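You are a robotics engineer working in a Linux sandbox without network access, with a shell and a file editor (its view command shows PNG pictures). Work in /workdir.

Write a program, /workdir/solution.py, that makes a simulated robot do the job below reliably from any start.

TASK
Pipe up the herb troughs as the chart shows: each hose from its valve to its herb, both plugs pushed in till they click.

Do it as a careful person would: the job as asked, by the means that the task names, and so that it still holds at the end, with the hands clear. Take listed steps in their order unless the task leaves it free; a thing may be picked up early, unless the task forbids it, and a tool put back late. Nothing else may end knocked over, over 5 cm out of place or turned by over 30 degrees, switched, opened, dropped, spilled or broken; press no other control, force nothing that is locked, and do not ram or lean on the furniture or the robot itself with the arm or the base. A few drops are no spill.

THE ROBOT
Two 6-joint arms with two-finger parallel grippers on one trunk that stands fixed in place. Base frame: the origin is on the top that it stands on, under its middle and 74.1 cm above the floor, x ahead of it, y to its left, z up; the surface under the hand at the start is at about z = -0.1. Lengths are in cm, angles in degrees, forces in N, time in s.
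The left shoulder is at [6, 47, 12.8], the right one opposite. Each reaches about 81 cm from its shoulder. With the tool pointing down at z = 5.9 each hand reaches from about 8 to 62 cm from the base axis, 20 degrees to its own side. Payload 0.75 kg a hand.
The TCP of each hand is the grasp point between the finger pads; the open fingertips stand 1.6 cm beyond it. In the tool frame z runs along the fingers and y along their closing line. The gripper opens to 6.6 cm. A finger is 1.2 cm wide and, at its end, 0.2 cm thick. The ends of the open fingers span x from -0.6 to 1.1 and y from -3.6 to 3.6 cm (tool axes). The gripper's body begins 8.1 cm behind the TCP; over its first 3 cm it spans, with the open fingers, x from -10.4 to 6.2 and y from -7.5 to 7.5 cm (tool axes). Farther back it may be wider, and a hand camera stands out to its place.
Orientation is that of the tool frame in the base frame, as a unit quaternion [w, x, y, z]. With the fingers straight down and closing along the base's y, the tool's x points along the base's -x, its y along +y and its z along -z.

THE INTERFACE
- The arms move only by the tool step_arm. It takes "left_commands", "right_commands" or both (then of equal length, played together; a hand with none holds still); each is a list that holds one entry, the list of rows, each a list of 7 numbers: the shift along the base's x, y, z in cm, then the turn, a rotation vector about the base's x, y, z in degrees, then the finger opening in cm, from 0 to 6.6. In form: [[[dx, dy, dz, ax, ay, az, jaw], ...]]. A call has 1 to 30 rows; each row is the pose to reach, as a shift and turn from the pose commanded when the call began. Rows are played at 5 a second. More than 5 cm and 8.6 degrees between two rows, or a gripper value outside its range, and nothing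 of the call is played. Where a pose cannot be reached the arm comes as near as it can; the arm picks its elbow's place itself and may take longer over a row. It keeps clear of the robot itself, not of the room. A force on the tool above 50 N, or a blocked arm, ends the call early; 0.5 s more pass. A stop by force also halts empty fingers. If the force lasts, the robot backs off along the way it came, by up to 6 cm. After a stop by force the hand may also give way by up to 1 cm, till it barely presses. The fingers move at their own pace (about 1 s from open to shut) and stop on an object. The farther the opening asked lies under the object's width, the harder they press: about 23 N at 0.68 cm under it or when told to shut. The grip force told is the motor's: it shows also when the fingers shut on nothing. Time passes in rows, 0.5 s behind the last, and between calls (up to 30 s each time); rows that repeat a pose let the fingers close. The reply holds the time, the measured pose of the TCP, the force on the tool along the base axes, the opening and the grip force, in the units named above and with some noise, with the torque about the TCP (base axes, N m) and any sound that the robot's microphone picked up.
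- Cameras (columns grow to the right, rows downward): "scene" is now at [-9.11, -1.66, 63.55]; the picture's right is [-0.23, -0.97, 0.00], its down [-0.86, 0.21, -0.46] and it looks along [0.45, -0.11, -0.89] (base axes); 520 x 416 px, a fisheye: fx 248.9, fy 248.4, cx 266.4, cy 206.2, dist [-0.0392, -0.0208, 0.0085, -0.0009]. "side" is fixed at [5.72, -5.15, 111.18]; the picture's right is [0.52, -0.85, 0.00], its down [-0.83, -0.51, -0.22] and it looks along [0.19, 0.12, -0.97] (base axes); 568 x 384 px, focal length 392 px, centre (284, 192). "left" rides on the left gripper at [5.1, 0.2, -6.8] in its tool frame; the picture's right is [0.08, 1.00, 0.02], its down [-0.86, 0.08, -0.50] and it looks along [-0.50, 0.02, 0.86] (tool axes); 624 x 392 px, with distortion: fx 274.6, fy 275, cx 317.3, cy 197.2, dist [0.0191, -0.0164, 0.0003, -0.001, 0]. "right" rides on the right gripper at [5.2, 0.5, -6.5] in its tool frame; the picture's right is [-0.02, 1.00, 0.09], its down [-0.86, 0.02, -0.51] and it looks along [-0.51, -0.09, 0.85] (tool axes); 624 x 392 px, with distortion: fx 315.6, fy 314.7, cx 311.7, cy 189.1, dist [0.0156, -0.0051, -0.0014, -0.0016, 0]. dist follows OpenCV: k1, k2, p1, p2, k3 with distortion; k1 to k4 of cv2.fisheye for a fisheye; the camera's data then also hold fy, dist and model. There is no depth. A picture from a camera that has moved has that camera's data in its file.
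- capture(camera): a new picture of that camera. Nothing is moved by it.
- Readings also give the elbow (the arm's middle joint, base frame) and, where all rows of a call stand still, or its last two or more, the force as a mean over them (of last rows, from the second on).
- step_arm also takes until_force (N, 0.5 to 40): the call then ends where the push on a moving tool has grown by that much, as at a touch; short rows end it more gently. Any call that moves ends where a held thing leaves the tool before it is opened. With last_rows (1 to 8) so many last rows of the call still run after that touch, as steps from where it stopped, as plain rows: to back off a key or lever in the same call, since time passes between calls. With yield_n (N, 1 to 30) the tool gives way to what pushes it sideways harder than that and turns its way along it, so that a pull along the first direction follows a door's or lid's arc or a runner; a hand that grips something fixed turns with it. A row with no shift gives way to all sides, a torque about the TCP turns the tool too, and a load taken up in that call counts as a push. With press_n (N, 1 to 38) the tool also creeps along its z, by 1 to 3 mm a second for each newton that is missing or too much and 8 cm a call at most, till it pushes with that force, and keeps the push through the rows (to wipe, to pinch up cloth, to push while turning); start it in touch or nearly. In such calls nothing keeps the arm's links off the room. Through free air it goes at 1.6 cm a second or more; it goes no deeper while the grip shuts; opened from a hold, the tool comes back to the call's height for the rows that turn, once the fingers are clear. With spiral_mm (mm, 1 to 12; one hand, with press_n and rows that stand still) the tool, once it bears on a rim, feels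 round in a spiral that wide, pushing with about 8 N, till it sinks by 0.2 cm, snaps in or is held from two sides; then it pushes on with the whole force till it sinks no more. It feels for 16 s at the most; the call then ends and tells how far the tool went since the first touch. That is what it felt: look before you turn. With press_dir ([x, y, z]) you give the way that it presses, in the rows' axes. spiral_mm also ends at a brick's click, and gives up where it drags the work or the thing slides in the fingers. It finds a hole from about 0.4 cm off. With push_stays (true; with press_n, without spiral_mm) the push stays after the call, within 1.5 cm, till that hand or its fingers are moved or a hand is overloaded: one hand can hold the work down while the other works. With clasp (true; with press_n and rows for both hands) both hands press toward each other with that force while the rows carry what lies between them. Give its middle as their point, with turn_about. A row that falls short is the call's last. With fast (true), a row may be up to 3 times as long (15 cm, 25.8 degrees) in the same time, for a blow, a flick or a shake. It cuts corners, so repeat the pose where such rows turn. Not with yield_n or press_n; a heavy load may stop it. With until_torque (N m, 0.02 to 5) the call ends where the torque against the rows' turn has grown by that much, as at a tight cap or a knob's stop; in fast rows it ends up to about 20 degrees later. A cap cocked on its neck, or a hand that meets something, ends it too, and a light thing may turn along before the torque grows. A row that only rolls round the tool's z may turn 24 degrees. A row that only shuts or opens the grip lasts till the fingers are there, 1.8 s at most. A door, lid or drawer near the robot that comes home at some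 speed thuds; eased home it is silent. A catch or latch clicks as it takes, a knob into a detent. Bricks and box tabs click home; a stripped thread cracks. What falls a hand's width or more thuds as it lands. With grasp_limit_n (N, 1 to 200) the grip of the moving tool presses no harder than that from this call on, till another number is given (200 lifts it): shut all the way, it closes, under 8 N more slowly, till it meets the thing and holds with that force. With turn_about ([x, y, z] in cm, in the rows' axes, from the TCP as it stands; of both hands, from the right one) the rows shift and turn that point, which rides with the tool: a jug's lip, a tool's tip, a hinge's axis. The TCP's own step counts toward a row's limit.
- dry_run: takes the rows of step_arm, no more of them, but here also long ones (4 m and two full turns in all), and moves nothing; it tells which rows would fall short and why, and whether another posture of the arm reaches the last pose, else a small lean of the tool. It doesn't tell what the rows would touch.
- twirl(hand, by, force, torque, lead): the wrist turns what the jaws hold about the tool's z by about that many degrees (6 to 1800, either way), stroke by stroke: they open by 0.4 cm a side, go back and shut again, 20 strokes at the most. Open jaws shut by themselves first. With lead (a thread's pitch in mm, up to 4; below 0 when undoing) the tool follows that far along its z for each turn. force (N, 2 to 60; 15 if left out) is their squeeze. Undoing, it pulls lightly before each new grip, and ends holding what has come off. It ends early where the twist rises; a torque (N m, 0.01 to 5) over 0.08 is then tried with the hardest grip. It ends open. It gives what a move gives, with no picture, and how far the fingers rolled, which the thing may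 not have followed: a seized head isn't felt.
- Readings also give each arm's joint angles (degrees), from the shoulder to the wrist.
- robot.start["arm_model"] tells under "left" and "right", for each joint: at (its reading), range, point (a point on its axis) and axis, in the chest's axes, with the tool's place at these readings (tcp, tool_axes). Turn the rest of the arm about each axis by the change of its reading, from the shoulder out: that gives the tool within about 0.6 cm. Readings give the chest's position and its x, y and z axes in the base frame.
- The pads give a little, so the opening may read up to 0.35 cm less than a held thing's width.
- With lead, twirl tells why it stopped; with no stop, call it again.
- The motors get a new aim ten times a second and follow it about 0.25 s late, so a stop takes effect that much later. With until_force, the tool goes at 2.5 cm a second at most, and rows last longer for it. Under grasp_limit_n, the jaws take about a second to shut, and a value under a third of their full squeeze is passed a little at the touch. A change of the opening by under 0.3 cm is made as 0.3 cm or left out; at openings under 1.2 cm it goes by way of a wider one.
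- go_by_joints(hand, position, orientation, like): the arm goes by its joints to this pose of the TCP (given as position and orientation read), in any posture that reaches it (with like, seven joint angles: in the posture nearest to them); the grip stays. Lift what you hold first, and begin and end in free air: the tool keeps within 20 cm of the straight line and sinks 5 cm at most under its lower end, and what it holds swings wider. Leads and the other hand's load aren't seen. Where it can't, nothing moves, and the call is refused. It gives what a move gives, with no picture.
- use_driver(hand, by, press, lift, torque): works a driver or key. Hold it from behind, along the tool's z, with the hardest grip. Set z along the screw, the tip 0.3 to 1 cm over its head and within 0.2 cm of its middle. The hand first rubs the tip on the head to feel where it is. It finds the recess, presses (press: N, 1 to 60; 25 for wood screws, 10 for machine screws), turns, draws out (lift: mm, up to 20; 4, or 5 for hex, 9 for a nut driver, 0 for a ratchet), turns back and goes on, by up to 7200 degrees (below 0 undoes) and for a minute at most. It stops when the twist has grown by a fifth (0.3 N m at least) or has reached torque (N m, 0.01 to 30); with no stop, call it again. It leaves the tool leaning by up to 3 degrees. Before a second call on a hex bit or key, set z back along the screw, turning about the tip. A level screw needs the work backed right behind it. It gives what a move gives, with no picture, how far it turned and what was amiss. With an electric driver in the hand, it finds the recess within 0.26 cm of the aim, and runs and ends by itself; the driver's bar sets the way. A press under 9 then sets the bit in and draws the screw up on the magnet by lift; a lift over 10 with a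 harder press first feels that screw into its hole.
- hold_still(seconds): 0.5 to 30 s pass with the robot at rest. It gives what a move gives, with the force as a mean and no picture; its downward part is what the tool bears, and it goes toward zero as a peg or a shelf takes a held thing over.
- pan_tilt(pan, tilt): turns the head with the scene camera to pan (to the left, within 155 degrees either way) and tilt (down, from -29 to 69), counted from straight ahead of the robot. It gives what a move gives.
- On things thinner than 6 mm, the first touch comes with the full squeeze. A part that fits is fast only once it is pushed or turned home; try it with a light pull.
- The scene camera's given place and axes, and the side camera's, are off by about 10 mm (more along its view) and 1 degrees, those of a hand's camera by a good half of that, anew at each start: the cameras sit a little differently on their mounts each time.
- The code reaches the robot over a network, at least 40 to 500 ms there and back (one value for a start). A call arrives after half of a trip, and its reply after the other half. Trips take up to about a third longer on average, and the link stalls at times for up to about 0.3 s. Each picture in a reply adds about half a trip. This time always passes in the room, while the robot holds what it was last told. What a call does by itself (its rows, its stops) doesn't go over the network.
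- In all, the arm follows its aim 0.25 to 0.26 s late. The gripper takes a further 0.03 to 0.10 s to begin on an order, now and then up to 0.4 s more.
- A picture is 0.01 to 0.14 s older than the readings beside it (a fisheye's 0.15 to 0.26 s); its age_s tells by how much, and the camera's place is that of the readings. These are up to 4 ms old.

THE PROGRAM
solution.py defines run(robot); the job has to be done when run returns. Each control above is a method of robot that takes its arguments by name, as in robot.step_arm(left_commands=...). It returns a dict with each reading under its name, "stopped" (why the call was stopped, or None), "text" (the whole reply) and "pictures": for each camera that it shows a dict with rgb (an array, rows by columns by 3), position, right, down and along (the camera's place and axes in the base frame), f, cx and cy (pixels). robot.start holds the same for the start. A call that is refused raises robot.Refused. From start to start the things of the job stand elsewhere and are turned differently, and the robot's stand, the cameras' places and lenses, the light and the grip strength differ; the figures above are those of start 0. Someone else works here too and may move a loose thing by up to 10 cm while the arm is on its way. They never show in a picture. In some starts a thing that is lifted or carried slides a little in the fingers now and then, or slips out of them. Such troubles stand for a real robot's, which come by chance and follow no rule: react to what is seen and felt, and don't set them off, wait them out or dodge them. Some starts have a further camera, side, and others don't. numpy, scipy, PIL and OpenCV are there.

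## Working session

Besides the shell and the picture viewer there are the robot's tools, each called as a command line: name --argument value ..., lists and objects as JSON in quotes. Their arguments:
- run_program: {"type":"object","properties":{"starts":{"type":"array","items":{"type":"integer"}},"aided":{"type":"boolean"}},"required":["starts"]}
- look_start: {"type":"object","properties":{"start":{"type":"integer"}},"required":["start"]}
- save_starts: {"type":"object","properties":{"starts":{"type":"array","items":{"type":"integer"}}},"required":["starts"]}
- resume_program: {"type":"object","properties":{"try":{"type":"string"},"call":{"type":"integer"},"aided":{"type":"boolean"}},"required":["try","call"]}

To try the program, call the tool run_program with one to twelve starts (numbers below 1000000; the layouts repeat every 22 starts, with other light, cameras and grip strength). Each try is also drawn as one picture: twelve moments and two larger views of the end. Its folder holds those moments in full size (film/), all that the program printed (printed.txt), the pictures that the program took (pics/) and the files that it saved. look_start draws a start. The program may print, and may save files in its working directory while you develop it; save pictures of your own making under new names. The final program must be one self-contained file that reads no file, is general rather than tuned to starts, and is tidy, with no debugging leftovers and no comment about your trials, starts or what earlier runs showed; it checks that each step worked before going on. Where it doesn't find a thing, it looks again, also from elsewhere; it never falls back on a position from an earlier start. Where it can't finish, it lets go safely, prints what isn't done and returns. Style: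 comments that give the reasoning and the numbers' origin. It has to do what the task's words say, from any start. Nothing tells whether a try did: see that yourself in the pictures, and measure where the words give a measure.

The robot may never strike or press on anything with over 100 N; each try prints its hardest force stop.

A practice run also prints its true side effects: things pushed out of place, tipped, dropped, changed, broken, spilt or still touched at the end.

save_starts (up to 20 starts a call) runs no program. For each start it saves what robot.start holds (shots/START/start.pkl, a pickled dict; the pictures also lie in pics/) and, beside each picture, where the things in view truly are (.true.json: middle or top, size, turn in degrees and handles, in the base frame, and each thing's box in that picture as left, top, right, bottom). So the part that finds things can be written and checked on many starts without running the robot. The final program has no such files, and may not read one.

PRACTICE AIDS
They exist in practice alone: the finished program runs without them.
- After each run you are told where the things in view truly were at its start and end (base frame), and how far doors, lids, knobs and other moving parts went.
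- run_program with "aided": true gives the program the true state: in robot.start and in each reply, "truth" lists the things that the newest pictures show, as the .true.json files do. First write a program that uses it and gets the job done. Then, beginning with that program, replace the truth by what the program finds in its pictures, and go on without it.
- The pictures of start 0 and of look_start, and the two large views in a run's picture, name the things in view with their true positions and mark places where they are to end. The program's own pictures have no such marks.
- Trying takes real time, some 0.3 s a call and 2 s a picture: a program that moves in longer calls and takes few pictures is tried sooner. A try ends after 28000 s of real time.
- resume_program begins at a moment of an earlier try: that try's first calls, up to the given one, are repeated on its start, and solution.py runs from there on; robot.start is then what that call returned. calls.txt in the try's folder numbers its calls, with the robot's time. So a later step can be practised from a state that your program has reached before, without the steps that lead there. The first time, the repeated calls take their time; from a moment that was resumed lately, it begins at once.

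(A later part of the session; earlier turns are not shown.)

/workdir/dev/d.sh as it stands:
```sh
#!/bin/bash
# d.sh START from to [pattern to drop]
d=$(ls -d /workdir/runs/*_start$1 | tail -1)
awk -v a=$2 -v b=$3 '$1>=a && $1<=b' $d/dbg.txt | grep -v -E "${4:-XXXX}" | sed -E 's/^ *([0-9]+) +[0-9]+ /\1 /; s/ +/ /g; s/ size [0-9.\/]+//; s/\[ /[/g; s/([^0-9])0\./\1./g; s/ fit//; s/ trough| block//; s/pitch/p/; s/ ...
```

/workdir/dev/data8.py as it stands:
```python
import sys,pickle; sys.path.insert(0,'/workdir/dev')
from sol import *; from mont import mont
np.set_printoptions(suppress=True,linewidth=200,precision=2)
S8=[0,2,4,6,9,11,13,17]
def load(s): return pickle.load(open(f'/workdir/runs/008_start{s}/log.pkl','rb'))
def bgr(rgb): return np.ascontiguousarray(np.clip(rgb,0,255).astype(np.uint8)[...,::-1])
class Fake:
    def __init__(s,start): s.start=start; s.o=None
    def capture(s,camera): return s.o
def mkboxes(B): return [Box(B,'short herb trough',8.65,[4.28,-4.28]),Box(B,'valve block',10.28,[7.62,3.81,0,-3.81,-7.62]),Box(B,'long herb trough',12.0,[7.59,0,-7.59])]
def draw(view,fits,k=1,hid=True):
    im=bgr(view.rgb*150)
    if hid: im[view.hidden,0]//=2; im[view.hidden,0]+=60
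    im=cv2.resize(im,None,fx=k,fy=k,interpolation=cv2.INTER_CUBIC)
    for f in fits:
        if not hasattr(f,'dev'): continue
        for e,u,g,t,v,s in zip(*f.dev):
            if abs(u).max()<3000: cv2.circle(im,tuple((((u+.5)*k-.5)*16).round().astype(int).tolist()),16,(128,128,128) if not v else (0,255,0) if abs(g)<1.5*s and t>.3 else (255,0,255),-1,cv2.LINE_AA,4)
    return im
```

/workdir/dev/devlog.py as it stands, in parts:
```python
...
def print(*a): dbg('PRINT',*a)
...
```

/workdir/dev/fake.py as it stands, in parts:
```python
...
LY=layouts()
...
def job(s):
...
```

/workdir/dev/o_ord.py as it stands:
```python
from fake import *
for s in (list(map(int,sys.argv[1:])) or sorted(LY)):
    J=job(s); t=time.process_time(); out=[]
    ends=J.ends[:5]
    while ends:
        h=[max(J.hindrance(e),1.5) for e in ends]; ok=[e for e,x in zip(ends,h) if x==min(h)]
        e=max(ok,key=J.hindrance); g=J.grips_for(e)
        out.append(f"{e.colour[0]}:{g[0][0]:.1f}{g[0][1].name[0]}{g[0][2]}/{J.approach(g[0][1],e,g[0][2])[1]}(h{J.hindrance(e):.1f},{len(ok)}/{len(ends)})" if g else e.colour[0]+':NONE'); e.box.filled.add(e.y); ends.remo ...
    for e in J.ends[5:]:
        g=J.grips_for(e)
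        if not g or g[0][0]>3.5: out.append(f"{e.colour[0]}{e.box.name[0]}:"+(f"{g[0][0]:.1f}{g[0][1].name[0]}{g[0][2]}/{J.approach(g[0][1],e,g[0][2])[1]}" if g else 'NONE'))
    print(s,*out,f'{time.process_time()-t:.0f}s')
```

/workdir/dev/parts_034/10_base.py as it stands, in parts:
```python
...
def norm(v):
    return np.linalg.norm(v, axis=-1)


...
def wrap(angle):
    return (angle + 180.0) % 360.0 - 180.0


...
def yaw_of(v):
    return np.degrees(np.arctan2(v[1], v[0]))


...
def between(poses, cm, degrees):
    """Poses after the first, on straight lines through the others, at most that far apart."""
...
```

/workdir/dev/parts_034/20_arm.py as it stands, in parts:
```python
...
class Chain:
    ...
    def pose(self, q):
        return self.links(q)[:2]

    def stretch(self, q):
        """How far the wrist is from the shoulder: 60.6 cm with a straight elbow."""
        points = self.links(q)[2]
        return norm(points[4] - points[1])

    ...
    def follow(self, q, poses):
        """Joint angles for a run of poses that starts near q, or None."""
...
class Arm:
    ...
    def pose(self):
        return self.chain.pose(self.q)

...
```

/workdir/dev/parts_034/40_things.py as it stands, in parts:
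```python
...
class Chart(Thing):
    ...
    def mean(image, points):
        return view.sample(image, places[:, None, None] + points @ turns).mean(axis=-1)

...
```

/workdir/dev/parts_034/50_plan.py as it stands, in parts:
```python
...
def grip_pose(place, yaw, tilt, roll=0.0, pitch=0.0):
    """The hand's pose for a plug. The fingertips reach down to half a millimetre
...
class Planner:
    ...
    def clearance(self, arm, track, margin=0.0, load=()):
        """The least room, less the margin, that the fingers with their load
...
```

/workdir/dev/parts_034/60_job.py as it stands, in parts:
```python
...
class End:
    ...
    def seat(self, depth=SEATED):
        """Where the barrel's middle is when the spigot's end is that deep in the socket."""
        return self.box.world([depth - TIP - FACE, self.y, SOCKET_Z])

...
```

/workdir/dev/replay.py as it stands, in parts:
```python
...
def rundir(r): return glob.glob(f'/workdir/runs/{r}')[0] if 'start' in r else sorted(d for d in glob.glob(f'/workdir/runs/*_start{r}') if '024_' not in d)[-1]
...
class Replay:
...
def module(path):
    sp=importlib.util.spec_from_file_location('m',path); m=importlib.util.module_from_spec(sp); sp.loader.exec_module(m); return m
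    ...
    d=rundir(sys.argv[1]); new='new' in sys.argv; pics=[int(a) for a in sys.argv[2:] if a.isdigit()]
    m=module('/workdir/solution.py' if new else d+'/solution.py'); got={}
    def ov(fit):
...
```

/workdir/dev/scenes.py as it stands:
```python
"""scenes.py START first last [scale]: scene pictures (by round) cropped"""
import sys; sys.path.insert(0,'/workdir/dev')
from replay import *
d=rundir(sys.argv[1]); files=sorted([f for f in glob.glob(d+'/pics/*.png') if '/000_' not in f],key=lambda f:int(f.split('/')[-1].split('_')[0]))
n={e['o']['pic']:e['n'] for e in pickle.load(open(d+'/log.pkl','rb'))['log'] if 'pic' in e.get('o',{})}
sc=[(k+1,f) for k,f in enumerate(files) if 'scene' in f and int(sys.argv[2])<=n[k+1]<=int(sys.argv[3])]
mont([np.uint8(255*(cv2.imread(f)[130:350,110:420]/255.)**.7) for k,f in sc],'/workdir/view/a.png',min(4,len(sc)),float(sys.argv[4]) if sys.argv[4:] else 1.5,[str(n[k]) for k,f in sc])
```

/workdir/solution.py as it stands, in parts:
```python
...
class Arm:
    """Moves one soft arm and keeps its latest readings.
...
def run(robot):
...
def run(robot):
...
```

View /workdir/view/a.png

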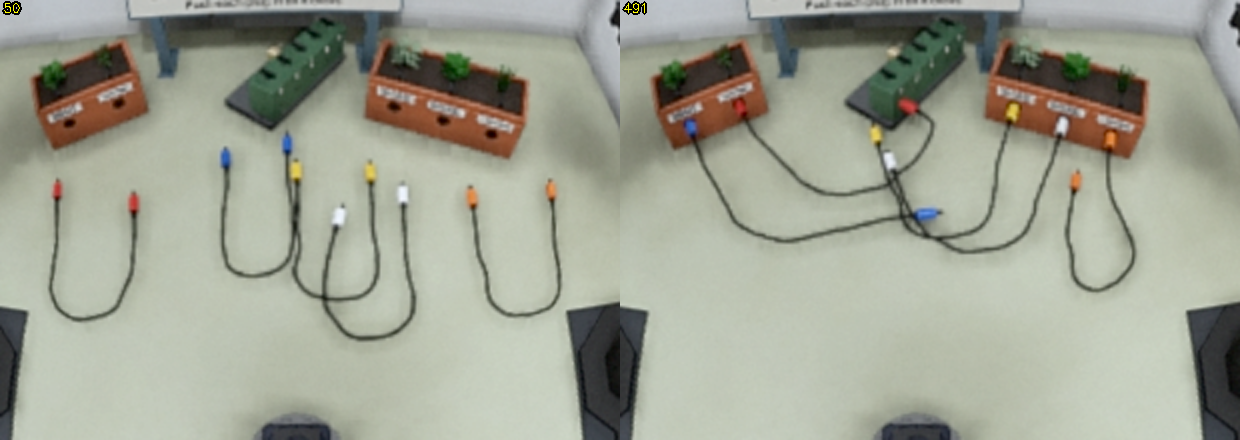

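```bash
cd /workdir/dev && python3 - <<'E'
from fake import *
for s in sorted(LY):
    print(s,' | '.join(f"{k} {LY[s][k][0][0]:.1f},{LY[s][k][0][1]:.1f} y{LY[s][k][1]:.0f}" for k in 'svl'))
E
(python3 o_ord.py 0 1 2 3 4 5 6 7 8 9 10 > /tmp/a.txt &  python3 o_ord.py 11 12 13 14 15 16 17 18 19 20 21 > /tmp/b.txt; wait); cat /tmp/a.txt /tmp/b.txt
```

```text
0 s 42.9,21.0 y-61 | v 47.2,-1.4 y-18 | l 47.0,-28.3 y29
1 s 45.3,28.5 y4 | v 57.3,8.3 y4 | l 53.1,-19.6 y18
2 s 53.7,23.7 y8 | v 53.9,0.4 y0 | l 51.7,-29.0 y-11
3 s 46.8,27.3 y-14 | v 53.6,0.6 y16 | l 51.1,-26.8 y-9
4 s 48.3,25.0 y27 | v 50.4,-2.1 y5 | l 52.1,-29.8 y-15
5 s 48.6,24.0 y6 | v 51.4,1.7 y5 | l 48.9,-25.2 y42
6 s 55.4,23.8 y-25 | v 52.5,-0.2 y-5 | l 54.8,-29.9 y-61
7 s 49.6,29.6 y-27 | v 55.1,7.6 y6 | l 52.7,-18.5 y-13
8 s 52.7,22.4 y1 | v 51.4,-0.4 y4 | l 52.0,-29.7 y-21
9 s 53.3,23.0 y9 | v 58.6,-3.3 y13 | l 50.9,-31.8 y20
10 s 54.3,24.6 y-8 | v 55.4,1.4 y-3 | l 51.8,-26.5 y23
11 s 50.5,27.2 y1 | v 49.7,2.1 y-24 | l 55.1,-22.9 y52
12 s 49.6,25.2 y6 | v 50.6,-2.2 y1 | l 45.1,-31.7 y10
13 s 43.6,27.3 y-2 | v 43.4,5.7 y9 | l 49.2,-22.3 y53
14 s 52.0,25.4 y17 | v 48.5,-2.1 y-12 | l 50.3,-29.8 y10
15 s 48.3,29.3 y49 | v 49.5,9.6 y38 | l 47.8,-20.2 y31
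16 s 49.6,24.6 y3 | v 47.5,-3.0 y2 | l 44.8,-29.5 y1
17 s 52.4,24.2 y-20 | v 58.5,0.8 y-44 | l 44.3,-24.7 y2
18 s 46.2,30.5 y21 | v 48.8,2.7 y4 | l 52.4,-24.5 y-5
19 s 52.6,33.4 y27 | v 58.9,1.4 y54 | l 51.0,-23.2 y-20
20 s 52.3,25.6 y-5 | v 47.4,1.0 y8 | l 48.2,-32.1 y14
21 s 57.3,25.8 y-30 | v 60.2,-0.3 y26 | l 50.5,-29.5 y-6
0 b:2.1l35/10(h0.9,4/5) o:1.8r35/0(h0.1,3/4) r:3.4l28/30(h0.0,2/3) y:3.3l22/0(h0.0,2/2) w:2.2l35/0(h0.0,1/1) 12s
1 w:2.6l35/-10(h1.5,4/5) b:2.3l35/0(h0.8,3/4) r:4.2l42/40(h0.0,2/3) y:3.2l35/10(h0.0,2/2) o:4.7l42/-10(h0.0,1/1) 11s
2 o:1.9r35/0(h0.1,5/5) y:2.3l35/0(h0.1,4/4) w:2.4r42/0(h0.5,3/3) r:1.9l35/0(h0.0,2/2) b:3.3l48/0(h0.0,1/1) 12s
3 w:2.2r35/-10(h1.1,5/5) b:2.2r35/0(h0.1,4/4) r:2.0l35/-10(h0.1,3/3) y:2.6r42/0(h0.0,2/2) o:3.7r42/-10(h0.0,1/1) 11s
4 r:1.9l35/0(h0.1,5/5) b:2.0r35/0(h0.2,4/4) y:2.6r42/0(h0.0,3/3) w:1.9r35/0(h0.0,2/2) o:1.9r35/0(h0.0,1/1) 12s
5 w:2.1r35/0(h0.8,5/5) y:2.0l35/0(h0.4,4/4) r:1.8l35/0(h0.0,3/3) b:2.8r42/0(h0.0,2/2) o:3.4r35/-10(h0.0,1/1) 11s
6 o:1.9r35/0(h0.3,5/5) y:2.0l35/0(h0.2,4/4) r:1.9l35/0(h0.0,3/3) b:2.5l42/0(h0.0,2/2) w:2.4r42/0(h0.0,1/1) yl:6.7r35/30 12s
7 y:1.9l35/0(h0.9,5/5) b:2.2l35/0(h0.7,4/4) r:2.9l42/0(h0.0,3/3) w:3.2l48/0(h0.0,2/2) o:2.7r42/10(h0.0,1/1) 12s
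8 r:1.9l35/0(h0.2,5/5) w:2.0r35/0(h0.1,4/4) y:2.3l35/0(h0.0,3/3) b:2.4r42/0(h0.0,2/2) o:1.9r35/0(h0.0,1/1) 12s
9 b:2.3r35/10(h0.5,4/5) r:3.0l35/-20(h0.0,3/4) y:2.7r42/0(h0.0,2/3) o:3.1r35/-20(h0.0,1/2) w:2.7r35/0(h0.0,1/1) 11s
10 o:2.3r35/0(h0.7,5/5) y:2.2l35/0(h0.2,4/4) r:2.1l35/0(h0.0,3/3) b:2.7l42/0(h0.0,2/2) w:3.3r48/0(h0.0,1/1) 12s
11 b:2.0l35/0(h1.0,4/5) r:2.7l35/20(h0.0,3/4) y:3.2l35/10(h0.0,3/3) w:2.0l35/0(h0.0,2/2) o:2.0l35/0(h0.0,1/1) 12s
12 w:1.9r35/0(h1.1,5/5) r:1.9l35/0(h0.3,4/4) y:2.4l35/0(h0.0,3/3) b:2.2r35/0(h0.0,2/2) o:3.1r35/-10(h0.0,1/1) 12s
13 r:1.6l35/0(h0.0,5/5) y:1.7l35/0(h0.0,4/4) b:1.8l35/0(h0.0,3/3) w:2.0r35/0(h0.0,2/2) o:1.9r35/0(h0.0,1/1) 13s
14 o:1.8r35/0(h0.1,5/5) r:2.0l35/0(h0.0,4/4) y:2.0l35/0(h0.0,3/3) b:2.2l35/0(h0.0,2/2) w:2.1r35/0(h0.0,1/1) 12s
15 b:2.4r35/0(h0.9,4/5) r:1.7l35/0(h0.6,3/4) y:2.6l35/0(h0.0,2/3) o:2.9r35/-20(h0.0,1/2) w:3.5r35/-10(h0.0,1/1) rs:5.2l22/-20 11s
16 w:1.8r35/0(h0.1,5/5) r:1.9l35/0(h0.0,4/4) b:1.9r35/0(h0.2,3/3) y:2.3l35/0(h0.0,2/2) o:2.0r42/0(h0.0,1/1) 11s
17 w:2.3l35/10(h1.1,3/5) r:9.3l22/40(h0.0,2/4) y:3.5l28/30(h0.0,2/3) b:3.7l28/10(h0.0,2/2) o:2.2l35/0(h0.0,1/1) 11s
18 y:1.8l35/0(h0.2,5/5) r:1.8l35/0(h0.0,4/4) b:2.2l35/0(h0.0,3/3) w:2.1r35/0(h0.0,2/2) o:1.9r35/0(h0.0,1/1) 11s
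19 b:5.1r28/-40(h0.0,3/5) y:3.0r35/-20(h0.0,3/4) r:2.4r35/-10(h0.0,3/3) w:NONE o:NONE 11s
20 r:1.8l35/0(h0.0,5/5) y:1.9l35/0(h0.0,4/4) b:2.1r35/0(h0.0,3/3) w:1.9r35/0(h0.0,2/2) o:1.8r35/0(h0.0,1/1) 12s
21 b:2.5r42/0(h0.9,4/5) y:2.6r42/0(h0.4,3/4) r:3.4r48/0(h0.0,2/3) o:3.5r35/-30(h0.0,1/2) w:3.7r35/-10(h0.0,1/1) 11s
```

```bash
cd /workdir/dev && python3 - <<'E'
from fake import *
import json
for f in glob.glob('../shots/19/pics/*scene*.true.json')+glob.glob('../shots/19/*scene*.true.json'):
    T=json.load(open(f)); T=T if isinstance(T,list) else T.get('things',T)
    for t in T:
        if any(k in t['name'] for k in('trough','block','chart')): print(t['name'],t.get('centre'),t.get('yaw'),t.get('size'))
J=job(19); a=J.arms[1]; P=J.planner; print(J.belief.size)
def solve(pose):
    arm=a; shoulder,(p,rot)=arm.chain.points[0],pose
    swing=wrap(yaw_of(p-20*rot[:,2]-shoulder)-yaw_of(arm.chain.tcp-shoulder))
    q=arm.chain.at+[swing*arm.chain.axes[0,2],0,0,0,0,0]
    l=arm.chain.follow(q,between([arm.chain.pose(q),pose],15,25)); return None if l is None else wrap(l[-1])
for e in J.ends[3:5]:
    print(e)
    for tilt in (5,10,14,17,22,28,35,45):
        row=[]
        for roll in range(-70,21,10):
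            q=solve(grip_pose(e.seat(),e.box.yaw,tilt,roll)); q2=solve(grip_pose(e.seat(-1),e.box.yaw,tilt,roll))
            if q is None: row.append('      --       '); continue
            c=P.clearance(a,np.array([q,q2])); row.append(f'{a.chain.stretch(q):4.1f}{c[0]:5.1f}{c[1]:5.1f} ')
        print(f'{tilt:2d}|','|'.join(row))
E
```

```text
long herb trough [51.0, -23.2, 6.2] -110.0 [23.9, 9.5, 13.1]
0.9958333333333332
the white plug at the valve block
 5|       --       |      --       |      --       |      --       |      --       |      --       |      --       |      --       |      --       |      --       
10|       --       |      --       |      --       |      --       |      --       |      --       |      --       |      --       |      --       |      --       
14| 59.5 -0.1 -2.0 |59.5 -0.1 -1.2 |59.7 -0.1  0.3 |60.1 -1.0 -0.5 |      --       |      --       |      --       |      --       |      --       |      --       
17| 58.4  0.2 -1.8 |58.4  0.2 -1.1 |58.6  0.2  0.1 |59.0 -0.8 -0.5 |59.6 -1.8 -1.8 |60.4 -2.0 -2.9 |      --       |      --       |      --       |      --       
22| 56.7  0.4 -1.6 |56.7  0.4 -0.9 |56.9  0.4 -0.4 |57.3 -0.4 -1.1 |57.9 -1.5 -1.4 |58.6 -2.0 -2.9 |59.5 -2.0 -2.9 |60.5 -2.0 -3.0 |      --       |      --       
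28| 54.7  0.5 -0.8 |54.7  0.5 -0.6 |54.9  0.5 -1.2 |55.3 -0.1 -1.7 |55.8 -1.1 -1.7 |56.6 -2.0 -2.6 |57.5 -2.0 -2.9 |58.4 -2.0 -3.0 |59.5 -1.9 -3.0 |60.5 -1.9 -3.5 
35| 52.5 -0.3 -1.1 |52.5 -0.4 -1.4 |52.7 -0.3 -1.7 |53.1 -0.2 -1.7 |53.6 -0.8 -1.7 |54.3 -1.8 -2.2 |55.2 -2.0 -2.9 |56.1 -1.8 -2.9 |57.1 -1.6 -3.0 |58.2 -2.0 -3.4 
45| 49.8 -1.4 -1.7 |49.8 -1.6 -1.7 |50.0 -1.3 -2.2 |50.3 -1.1 -2.8 |50.8 -1.1 -2.9 |51.5 -1.3 -2.9 |52.3 -1.6 -3.2 |53.1 -2.0 -3.5 |54.0 -2.0 -3.5 |55.0 -2.0 -3.5 
the orange plug at the valve block
 5|       --       |      --       |      --       |      --       |      --       |      --       |      --       |      --       |      --       |      --       
10|       --       |      --       |      --       |      --       |      --       |      --       |      --       |      --       |      --       |      --       
14| 59.5 -0.1 -3.0 |59.6 -1.0 -1.7 |60.0 -1.9 -2.2 |60.5 -2.0 -2.9 |      --       |      --       |      --       |      --       |      --       |      --       
17| 58.5  0.2 -3.0 |58.6 -0.9 -1.7 |58.9 -1.9 -2.0 |59.5 -2.0 -2.9 |60.2 -2.0 -3.0 |      --       |      --       |      --       |      --       |      --       
22| 56.8  0.3 -3.0 |56.9 -0.8 -1.7 |57.2 -1.7 -1.7 |57.8 -2.0 -2.9 |58.5 -2.0 -2.9 |59.5 -2.0 -3.0 |60.5 -2.0 -3.1 |      --       |      --       |      --       
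28| 54.8 -0.4 -2.9 |54.9 -0.6 -1.7 |55.3 -1.6 -1.7 |55.8 -2.0 -2.7 |56.6 -2.0 -2.9 |57.5 -2.0 -2.9 |58.6 -2.0 -3.0 |59.7 -2.0 -3.5 |      --       |      --       
35| 52.8 -1.3 -1.7 |52.8 -1.1 -2.1 |53.2 -1.3 -1.8 |53.7 -1.9 -2.5 |54.4 -2.0 -3.0 |55.3 -2.0 -3.4 |56.3 -2.0 -3.0 |57.5 -2.0 -3.4 |58.6 -2.0 -3.5 |59.8 -2.0 -4.3 
45| 50.3 -2.0 -2.6 |50.3 -1.9 -3.3 |50.6 -1.9 -2.9 |51.1 -2.0 -2.9 |51.8 -2.0 -3.5 |52.6 -2.0 -3.5 |53.5 -2.0 -3.5 |54.5 -2.0 -3.5 |55.6 -1.5 -3.5 |56.7 -1.7 -3.5 
```

```bash
cd /workdir
cat dev/replay.py | head -60; cat > dev/o_tug.py <<'E'
"""o_tug.py RUNDIR: wrist residuals of every move -> dump/tug_RUN.pkl"""
import sys; sys.path.insert(0,'/workdir/dev')
from replay import *
d=rundir(sys.argv[1]); m=module(d+'/solution.py'); out=[]
mv=m.Arm.move
def mv2(a,p,rot,*x,**k):
    off=a.q-a.q_read; p0=a.pose()[0]; q=None
    mv(a,p,rot,*x,**k); q=a.chain.solve(p,rot,a.q)
    f=sys._getframe(1); ctx=[]
    while f and len(ctx)<6:
        if f.f_code.co_name!='g': ctx.append(f.f_code.co_name)
        f=f.f_back
    out.append((R.k,a.name,ctx,q-off-a.q_read,a.q,p-p0))
m.Arm.move=mv2
R=Replay(d)
try: m.run(R)
except BaseException as e: print(repr(e))
pickle.dump(out,open('/workdir/dump/tug_'+sys.argv[1]+'.tug','wb'))
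E
export OMP_NUM_THREADS=1; (ls runs | grep -E '^03[34]_' | xargs -P2 -n1 python3 dev/o_tug.py > /tmp/tug.txt 2>&1 &)
```

```text
"""replay.py RUN [new] pics... : replays a run (own solution.py, or the current with 'new'), draws fits of the pics into view/a.png"""
import sys,pickle,glob,importlib.util,cv2,numpy as np
sys.path.insert(0,'/workdir/dev')
from data8 import draw; from mont import mont
def rundir(r): return glob.glob(f'/workdir/runs/{r}')[0] if 'start' in r else sorted(d for d in glob.glob(f'/workdir/runs/*_start{r}') if '024_' not in d)[-1]
class Done(BaseException): pass
class Replay:
    replay=1
    class Refused(Exception): pass
    def __init__(s,d,last=1e9):
        D=pickle.load(open(d+'/log.pkl','rb')); s.start=D['start']; s.log=D['log']; s.k=0; s.d=d; s.last=last
        s.files=sorted([f for f in glob.glob(d+'/pics/*.png') if '/000_' not in f],key=lambda f:int(f.split('/')[-1].split('_')[0]))
    def __getattr__(s,k):
        def f(**kw):
            if s.k>=len(s.log): raise Done()
            e=s.log[s.k]; s.k+=1
            if e['call']!=k: print('diverged at',s.k,k,e['call']); raise Done()
            if 'refused' in e: raise s.Refused(e['refused'])
            o=e['o']
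            if k=='capture':
                if o['pic']>s.last: raise Done()
                for c,p in o['pictures'].items(): p['rgb']=cv2.imread(s.files[o['pic']-1])[...,::-1].copy()
            return o
        return f
def module(path):
    sp=importlib.util.spec_from_file_location('m',path); m=importlib.util.module_from_spec(sp); sp.loader.exec_module(m); return m
if __name__=='__main__':
    d=rundir(sys.argv[1]); new='new' in sys.argv; pics=[int(a) for a in sys.argv[2:] if a.isdigit()]
    m=module('/workdir/solution.py' if new else d+'/solution.py'); got={}
    def ov(fit):
        if m.SPY.pic in pics: got.setdefault(m.SPY.pic,[]).append(fit)
    m.OV=ov
    try: m.run(Replay(d,max(pics) if pics else 1e9))
    except Done: pass
    open('/workdir/view/dbg.txt','w').write('\n'.join(m.DBG)+'\n')
    if got: mont([draw(f[0].view,f) for f in got.values()],'/workdir/view/a.png',min(2,len(got)) if len(got)<5 else 3,1.0,[str(k) for k in got])
```

```bash
cd /workdir && dev/d.sh 36 670 690; python3 dev/ev.py 36 560 800;  python3 dev/ev.py 38 560 900
```

```text
670 CANDS p229 rv(40,-3,-40)
670 FETCH the red plug at the valve [40.47 -2.51 .72]
672 p230 Plug ok .97/69 z.5 err [-.01 .39 .03] y -1 p -0/0
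672 WAY red p230 [.01 .5 2.75 . ]
672 PICK left red [40.42 -2.08 .7 -36.57 -.26] .50 48
676 p231 Plug ok .58/60 z.7 err [-.04 .26 .03] y -1 p -0/0
678 p232 Plug ok .56/59 z.5 err [-.03 .24 .05] y -1 p -0/0
679 moveerr l [-.29 -.31 1.01] dq [.49 -1.03 -. .32 .35 -.06] q [62. 31. 96. -69. 20. 86.]
680 p233 Plug ok .81/58 z.7 err [-.16 .25 .12] y -1 p -1/0
681 moveerr l [-.23 -.43 1.14] dq [.39 -1.06 -.2 .65 .05 -.51] q [62. 31. 96. -67. 20. 84.]
682 moveerr l [-.21 -.38 1.09] dq [.38 -1.04 -.01 -.35 -. -.09] q [62. 31. 96. -68. 20. 84.]
683 moveerr l [-.24 -.38 1.08] dq [.38 -1.08 .1 -.6 -.13 .22] q [62. 31. 96. -68. 20. 84.]
684 STOPPED stopped in row 6 (left hand): the force on the tool passed its limit at 50 N (the readings are from after the stop); the commanded pose is
684 PRINT the red plug at the valve: the left arm stopped in row 6 (left hand): the force on the tool passed its limit at 50 N (the readings are from 
685 moveerr l [.76 -.21 .29] dq [-.34 1.57 -1.88 .24 .32 -.13] q [21. -20. 100. -3. 90. 21.]
687 CANDS p234 rv(40,-3,-40)
687 FETCH the red plug at the valve [40.48 -2.83 .73]
688 moveerr r [.01 .14 -.85] dq [-.11 1.26 -.65 .51 .33 -.53] q [58. 35. 58. -8. 83. 58.]
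689 p235 Plug ok .96/68 z.4 err [-.1 .17 .06] y -0 p -1/0
689 WAY red p235 [. 1.5 4. . ]
36: 571CON 606True
612 rs [30 27 1] Wp209 [0 0 0 0] PICK l[30 27 1 -2 -1] 0 35 627CON 664True
670 rv [40 -3 1] Wp230 [.01 .50 2.75 0] PICK l[40 -2 1 -37 -0] 0 48 STOPPED stopped in row 6 (left hand): the force on the tool  684!left arm stopped in row 6 (left hand): f
687 rv [40 -3 1] Wp235 [0 1.50 4 0] 693PULL p236 left,[34,3,1],[22 ,11,1]
708 rv [31 2 1] Wp238 [.15 2.50 5.25 0] PICK l[31 2 1 298 0] 2 28 729CON 761True 792!hoses are connected. END cpu 127.6 pics 270
38: 564True
570 wl [36 2 0] Wp206 [.19 2.50 5.50 0] 588PULL p207 None PICK r[36 -23 1 -16 -0] 2 48 594!plug has moved
598 wl [36 2 0] Wp215 [.27 2.50 5.50 1] 616PULL p216 None PICK r[36 -23 1 -16 -1] 2 48 625!plug has moved
629 wl [37 -23 0] Wp222 [.58 2.50 5.50 1] 635PULL p223 None PICK r[36 -23 1 -16 -1] 2 48 641!plug has moved
645 wl [37 -23 0] Wp228 [.58 2.50 5.50 1] 651PULL p229 None PICK r[36 -23 1 -16 -2] 2 48 660!plug has moved
664 wl [36 2 0] Wp235 [.78 2.50 5.75 0] 670PULL p236 left,[31,-1,1],[26,-4,1]
682 wl [37 -23 0] Wp238 [.54 2.50 5.50 1] PICK r[36 -23 1 -16 -2] 2 48 698!plug is not to be seen in fingers 698LAY
705 wl [31 -22 0] Wp246 [.89 2.50 5.50 1] 711PULL p247 right,[24,-18,1],[17,-14,1]
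722 wl [27 -22 0] Wp249 [0 0 0 1] PICK r[27 -22 1 -44 -1] 0 35 743CON 775True 806!hoses are connected. END cpu 120.9 pics 280
```

```bash
cd /workdir && cat dev/pp.py; python3 dev/pp.py 36:229 36:230 36:233 38:205 38:206 38:222
```

```text
"""pp.py START:pic ... : raw pictures -> view/a.png"""
import sys; sys.path.insert(0,'/workdir/dev')
from replay import *
ims=[]
for a in sys.argv[1:]:
    s,p=a.split(':'); ims.append(np.uint8(255*(cv2.imread(Replay(rundir(s)).files[int(p)-1])/255.)**.7))
mont(ims,'/workdir/view/a.png',min(3,len(ims)),0.8 if len(ims)>2 else 1.0,sys.argv[1:])
```

View /workdir/view/a.png

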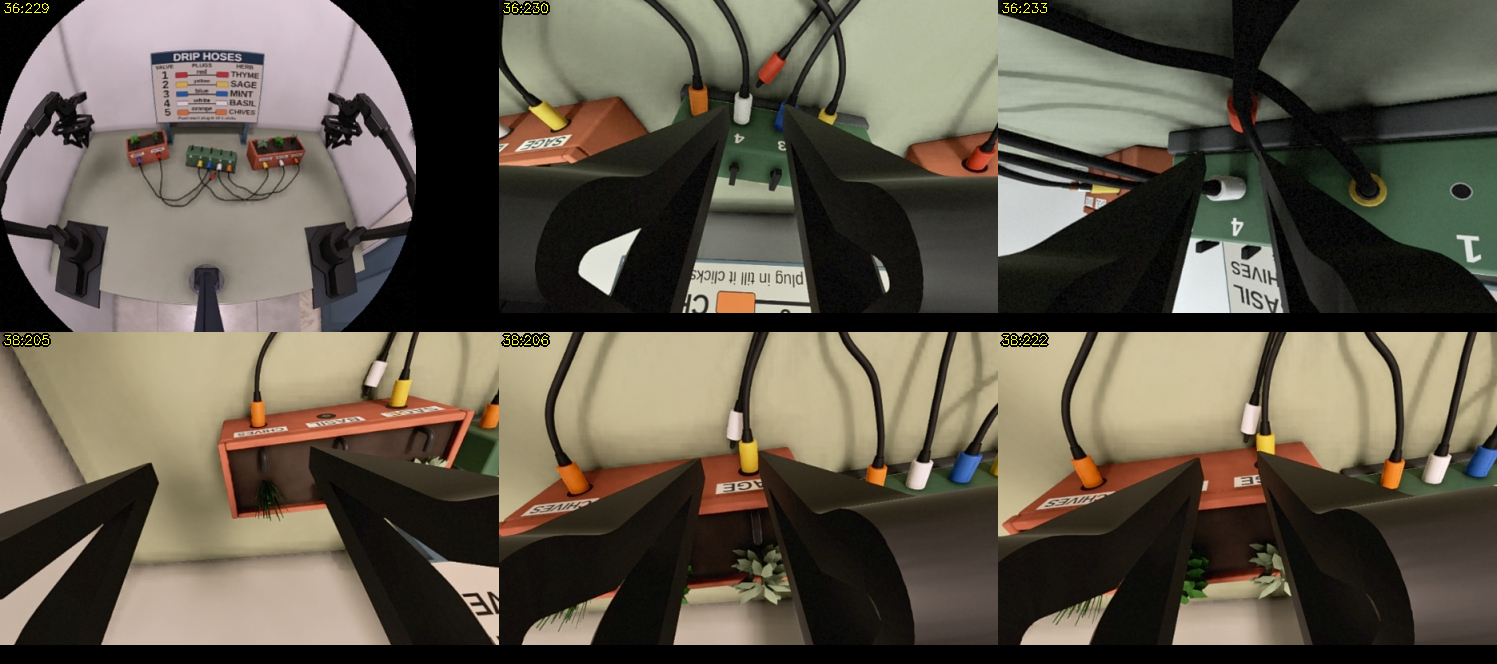

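```bash
cd /workdir && python3 dev/scenes.py 36 40 690 1.2; cp view/a.png view/b.png; python3 dev/scenes.py 38 40 600 1.2
```

```text
(no output)
```

View /workdir/view/b.png

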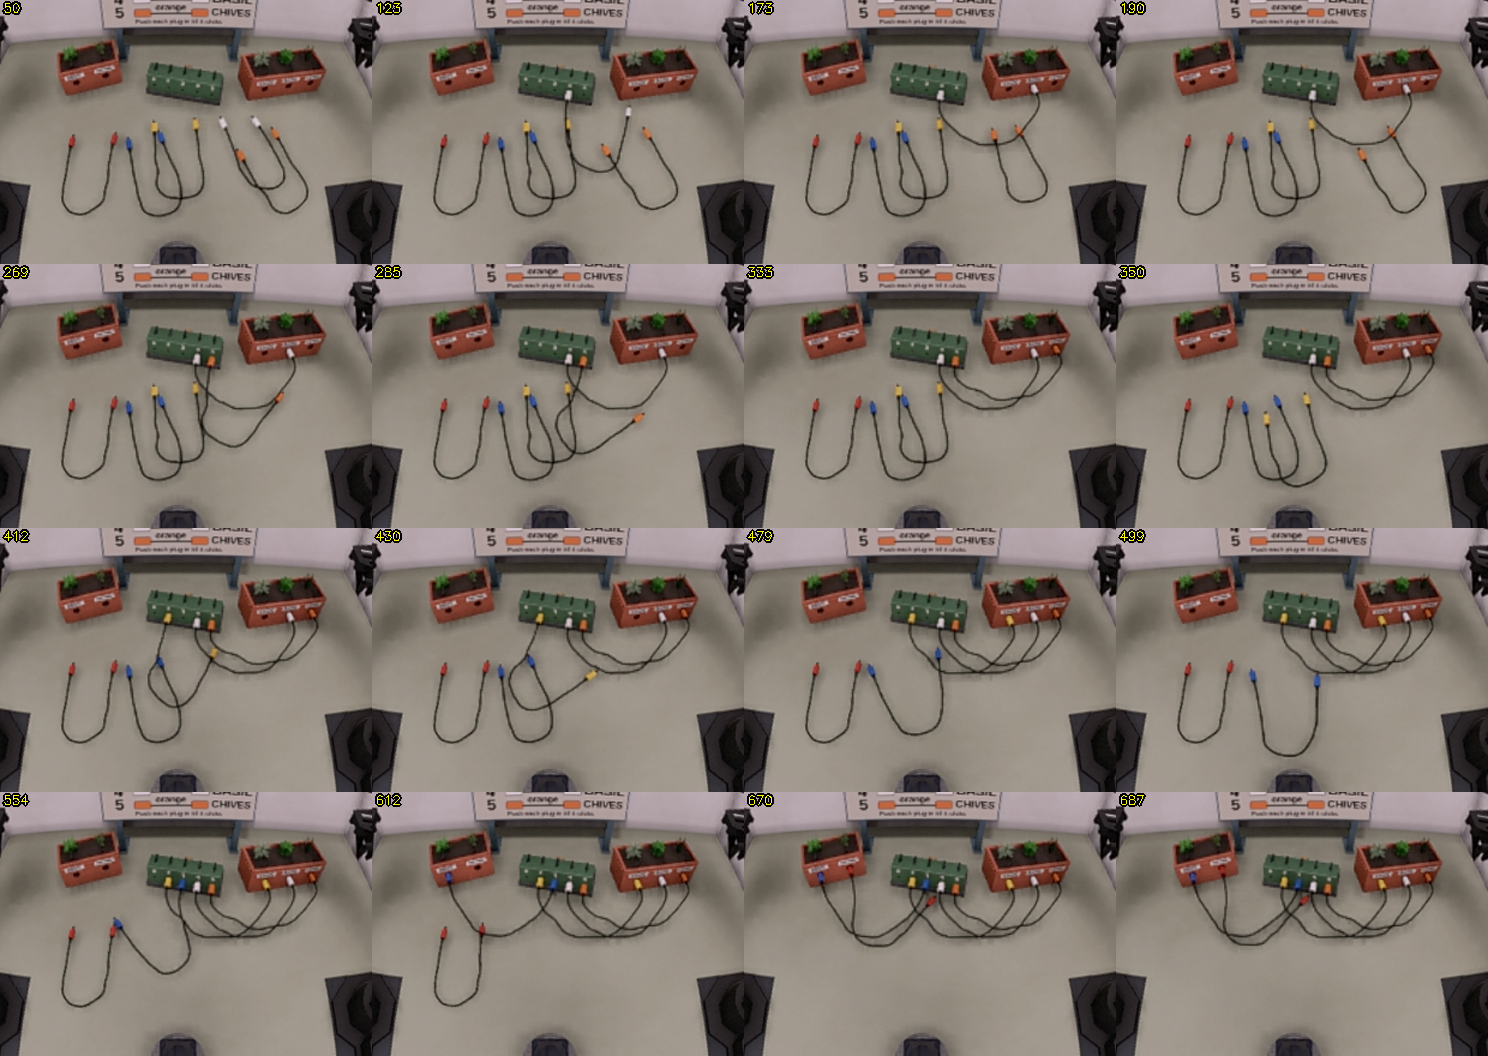

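View /workdir/view/a.png

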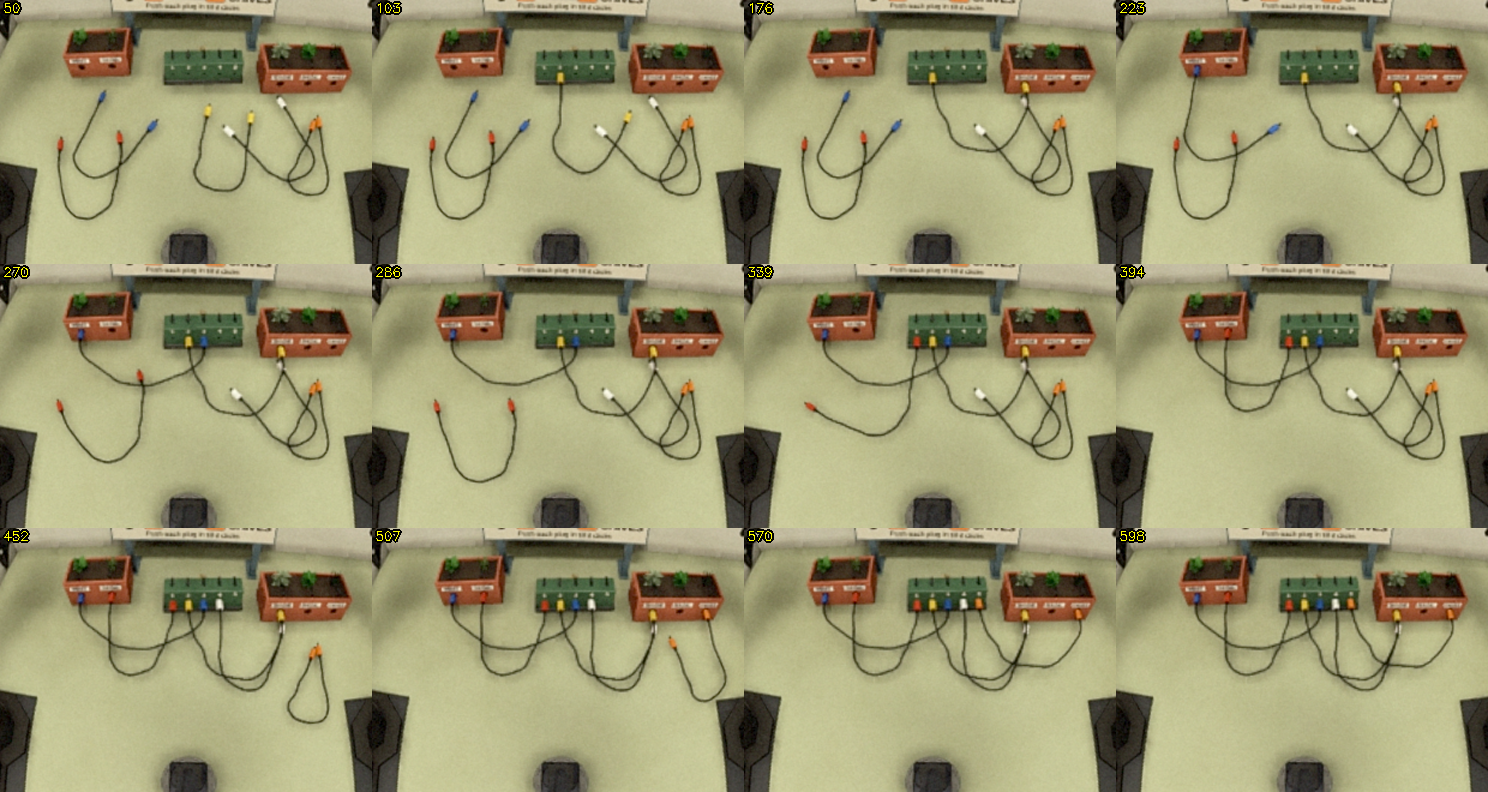

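```bash
cd /workdir && sleep 420; ls dump/*.tug | wc -l; cat /tmp/tug.txt | tail -5
```

```text
9
```

```bash
cd /workdir && sleep 540; ls dump/*.tug | wc -l
```

```text
15
```

```bash
cd /workdir && while pgrep -f o_tug.py >/dev/null; do sleep 5; done; cat > dev/o_tug2.py <<'E'
import pickle,glob,numpy as np,collections
np.set_printoptions(precision=1,suppress=True,linewidth=200)
K=np.array([270,270,270,90,90,40]); by=collections.defaultdict(list)
for f in sorted(glob.glob('/workdir/dump/*.tug')):
    s=f.split('start')[1][:-4]
    for n,a,ctx,dq,q,d in pickle.load(open(f,'rb')):
        c='/'.join(x for x in ctx[:2] if x not in('work','fetch'))
        if c=='pull_clear': c+='H' if np.linalg.norm(d[:2])>3 else 'V'
        by[c].append((np.linalg.norm((dq*K)[3:5])/21,s,n,dq,q))
for c,L in by.items():
    v=np.array([l[0] for l in L]); print(f'{c:28s}',len(v),np.percentile(v,[50,90,99,100]),' '.join(f'{l[1]}@{l[2]}:{l[0]:.1f}' for l in sorted(L,key=lambda l:-l[0])[:16 if 'H' in c else 5]))
E
python3 dev/o_tug2.py
```

```text
find_fingers/prepare         144 [1.8 4.7 6.1 6.7] 41@10:6.7 39@10:6.1 38@10:6.0 40@10:6.0 34@1:5.8
aim_camera/survey            216 [1.6 2.9 4.  6.5] 29@24:6.5 23@38:5.3 23@36:4.1 37@38:4.0 29@38:3.8
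go/park                      411 [1.2 2.4 4.4 5.7] 39@1143:5.7 39@367:5.7 23@767:4.6 39@1012:4.6 39@809:4.4
aim_camera/inspect           334 [ 1.4  2.8  5.1 12. ] 39@1146:12.0 39@1128:6.4 23@213:5.9 39@812:5.1 32@160:5.0
go/grip                      271 [ 1.6  3.3  4.9 10. ] 23@364:10.0 29@497:6.8 27@120:5.0 32@180:4.9 39@562:4.8
grip                         935 [ 1.4  3.1  6.  54. ] 23@366:54.0 23@368:27.5 42@528:9.3 32@369:7.2 42@360:7.0
settle/grip                  484 [ 1.2  2.8  5.8 11.1] 23@370:11.1 39@1893:10.9 23@371:8.2 32@368:8.0 27@248:7.5
lift                         511 [ 1.3  2.7  5.5 10.7] 42@366:10.7 23@376:9.7 41@268:6.6 39@1897:6.4 32@372:6.4
go/connect                   188 [1.4 2.9 4.6 6.5] 22@255:6.5 39@1207:4.6 39@1900:4.6 32@308:4.2 39@277:3.9
line_up/connect              1108 [1.3 2.7 5.  7. ] 27@141:7.0 32@261:6.3 25@540:6.3 27@143:6.2 31@137:6.2
twist/press_home             1726 [1.5 2.9 5.2 7.6] 32@650:7.6 39@1461:7.5 39@914:7.0 39@905:6.8 39@1856:6.5
let_go/leave                 171 [ 1.1  2.6  6.1 14. ] 39@1004:14.0 42@348:9.9 39@929:4.5 29@401:4.3 32@88:3.9
leave/connect                171 [1.4 2.7 4.1 6.5] 39@1006:6.5 23@155:4.1 23@253:4.1 43@293:3.7 39@1124:3.7
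carry_to_free_spot/lay_down  39 [1.2 3.  5.4 5.8] 22@257:5.8 39@804:4.7 23@529:3.7 31@258:3.1 41@337:3.0
lay_down                     85 [1.7 2.9 4.5 4.7] 23@683:4.7 23@606:4.5 41@249:4.2 42@979:4.0 42@715:3.5
let_go/lay_down              86 [0.4 1.8 3.4 3.5] 39@1670:3.5 39@579:3.4 39@2068:3.3 34@450:3.3 22@259:2.6
park/look_over               150 [ 1.   2.4  4.  15.5] 39@1142:15.5 39@808:4.9 36@427:3.1 23@533:2.8 41@252:2.8
aim_camera/pull_clear        68 [1.3 2.2 4.9 5.9] 39@1148:5.9 32@162:4.3 39@1130:3.6 31@612:2.9 39@814:2.9
go/pull_clear                56 [1.3 2.1 5.  6.6] 39@1134:6.6 39@1479:3.7 31@57:3.1 39@2080:2.7 41@654:2.2
settle/pull_clear            130 [1.1 2.2 3.4 4.1] 39@2081:4.1 32@168:3.5 31@755:3.3 36@488:3.1 41@656:2.9
pull_clearV                  55 [1.1 2.3 3.1 3.5] 40@179:3.5 39@822:2.8 38@279:2.5 37@124:2.5 40@255:2.4
pull_clearH                  54 [ 1.4  7.9 12.1 12.6] 34@588:12.6 39@1159:11.7 40@393:9.3 36@702:9.2 22@551:8.8 40@720:7.9 39@1140:7.9 31@759:6.6 38@677:6.1 38@717:5.2 30@591:2.6 36@425:2.2 30@436:2.0 37@425:2.0 39@2086:1.9 39@824:1.8
aim_camera/<genexpr>         162 [1.4 2.7 3.7 4. ] 30@663:4.0 37@834:3.7 40@794:3.7 32@661:3.6 39@1030:3.6
twist/draw_out               11 [2.2 4.5 4.8 4.9] 39@1631:4.9 39@1345:4.5 39@1877:3.8 39@1753:3.1 31@253:2.4
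draw_out/work_in             35 [1.4 2.8 6.1 6.9] 39@1464:6.9 39@421:4.5 39@305:2.9 39@1819:2.9 39@361:2.6
aim_camera/search            6 [1.5 2.  2.1 2.1] 38@603:2.1 42@846:2.0 27@595:1.6 38@579:1.4 38@607:1.2
```

```bash
cd /workdir && cat dev/o_wrist.py; python3 - <<'E'
import pickle,glob,numpy as np,collections
np.set_printoptions(precision=2,suppress=True,linewidth=200)
for f in sorted(glob.glob('/workdir/dump/*.tug')):
    L=pickle.load(open(f,'rb')); o=f.split('start')[1][:-4]
    for arm in('left','right'):
        D=np.array([l[3] for l in L if l[1]==arm and l[4][4]>60]); o+=f' {arm[0]} {np.sqrt((D**2).mean(0))}'
    print(o)
L=pickle.load(open('/workdir/dump/tug_034_start36.tug','rb'))
for l in L:
    if 480<l[0]<500: print(l[0],l[1][0],l[2][0],l[3],l[4].round(1))
E
```

```text
import sys,glob,pickle,re,numpy as np
from sol import *
np.set_printoptions(suppress=True,linewidth=200,precision=1)
def fw(o,a):
    w,x,y,z=o[a+'_orientation']; R=Rotation.from_quat([x,y,z,w]).as_matrix(); F=np.array(o[a+'_contact_force']); M=100*np.array(o[a+'_moment'])
    return np.cross(M+np.cross(20*R[:,2],F),R[:,2])/21,R
if __name__=='__main__':
  for d in sorted(glob.glob('/workdir/runs/034_*')):
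    L=pickle.load(open(d+'/log.pkl','rb'))['log']; T=open(d+'/dbg.txt').read()
    free=[norm(fw(e['o'],list(e['kw'])[0].split('_')[0])[0]) for e in L[:50] if e['call']=='step_arm']
    out=[]
    for m in re.finditer(r"(\d+) +\d+  PULL .*\('(\w+)'",T):
        n,a=int(m[1]),m[2]
        ks=[e for e in L[n:n+14] if e['call']=='step_arm' and list(e['kw'].values())[0][0][0][6]==0]
        if len(ks)>1: out.append(f"{n}:{norm(fw(ks[1]['o'],a)[0]):.1f}")
    car=[]
    for m in re.finditer(r"(\d+) +\d+  CONNECT",T):
        e=L[int(m[1])]
        if e['call']=='step_arm': car.append(norm(fw(e['o'],list(e['kw'])[0].split('_')[0])[0]))
    print(d[-2:],'free',np.percentile(free,[50,100]),'pulls',*out[:8],'carry',np.array(car)[:12])
22 l [0.17 0.38 0.32 0.21 0.26 0.26] r [0.23 0.3  0.33 0.18 0.26 0.31]
23 l [0.3  0.35 0.4  0.26 0.35 0.37] r [0.29 0.39 0.61 0.27 0.5  0.35]
25 l [0.22 0.34 0.46 0.23 0.32 0.27] r [0.29 0.32 0.38 0.24 0.28 0.34]
31 l [0.27 0.32 0.42 0.2  0.32 0.32] r [0.25 0.29 0.41 0.27 0.32 0.32]
35 l [0.14 0.27 0.28 0.17 0.27 0.26] r [0.22 0.38 0.49 0.22 0.37 0.32]
39 l [0.32 0.39 0.67 0.21 0.45 0.4 ] r [0.94 0.59 0.76 0.5  0.4  0.81]
27 l [0.14 0.36 0.37 0.21 0.3  0.24] r [0.25 0.28 0.34 0.28 0.31 0.31]
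29 l [0.27 0.37 0.57 0.2  0.39 0.34] r [0.35 0.48 0.65 0.28 0.41 0.44]
30 l [0.33 0.34 0.37 0.27 0.29 0.34] r [0.25 0.31 0.39 0.24 0.31 0.34]
32 l [0.23 0.4  0.56 0.21 0.37 0.29] r [0.2  0.37 0.56 0.2  0.4  0.28]
34 l [0.29 0.46 0.65 0.23 0.47 0.33] r [0.88 0.25 0.34 0.39 0.29 0.34]
36 l [0.2  0.35 0.35 0.22 0.28 0.28] r [0.15 0.34 0.27 0.22 0.23 0.25]
37 l [0.12 0.2  0.24 0.18 0.24 0.21] r [0.19 0.37 0.39 0.21 0.37 0.26]
38 l [0.3  0.35 0.46 0.27 0.3  0.31] r [0.25 0.34 0.39 0.29 0.33 0.37]
40 l [0.19 0.33 0.38 0.17 0.28 0.23] r [0.49 0.34 0.41 0.39 0.36 0.35]
41 l [0.19 0.24 0.36 0.2  0.31 0.27] r [0.23 0.26 0.46 0.2  0.37 0.32]
42 l [0.2  0.35 0.44 0.24 0.36 0.28] r [0.19 0.22 0.27 0.2  0.22 0.28]
43 l [0.24 0.29 0.49 0.23 0.31 0.27] r [0.19 0.3  0.43 0.19 0.31 0.29]
482 l aim_camera [ 0.12 -0.34  0.22  0.07 -0.13  0.31] [76.6 31.5 53.5 -8.8 90.5 61. ]
487 l go [ 0.11 -0.06  0.37 -0.09 -0.4   0.02] [  67.6   46.2   45.3    0.1   88.8 -106.2]
488 l settle [ 0.01 -0.29  0.51  0.2  -0.69  0.04] [  67.7   48.    51.8   -0.2   80.7 -106.3]
489 l settle [ 0.06 -0.05 -0.46 -0.02  0.33 -0.01] [  67.7   47.8   52.7   -0.    79.6 -106.3]
490 l settle [-0.12 -0.16  0.14 -0.14 -0.2  -0.16] [  67.8   47.9   52.1    0.1   80.2 -106.1]
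491 l pull_clear [-0.    0.22  0.21 -0.02 -0.25  0.01] [  67.7   48.6   53.9   -0.    77.3 -106.3]
493 l pull_clear [-0.12  0.22 -0.28  0.    0.14 -0.02] [ 76.   44.   61.8  -0.1  74.2 -99.8]
495 l park [-0.11  0.03 -0.01 -0.02 -0.02  0.  ] [ 76.1  41.7  58.1  -0.   80.1 -99.8]
497 l go [-0.14  0.6  -0.42  0.09  0.29 -0.03] [ 21.9 -21.9 102.6  -3.8  89.6  21.5]
```

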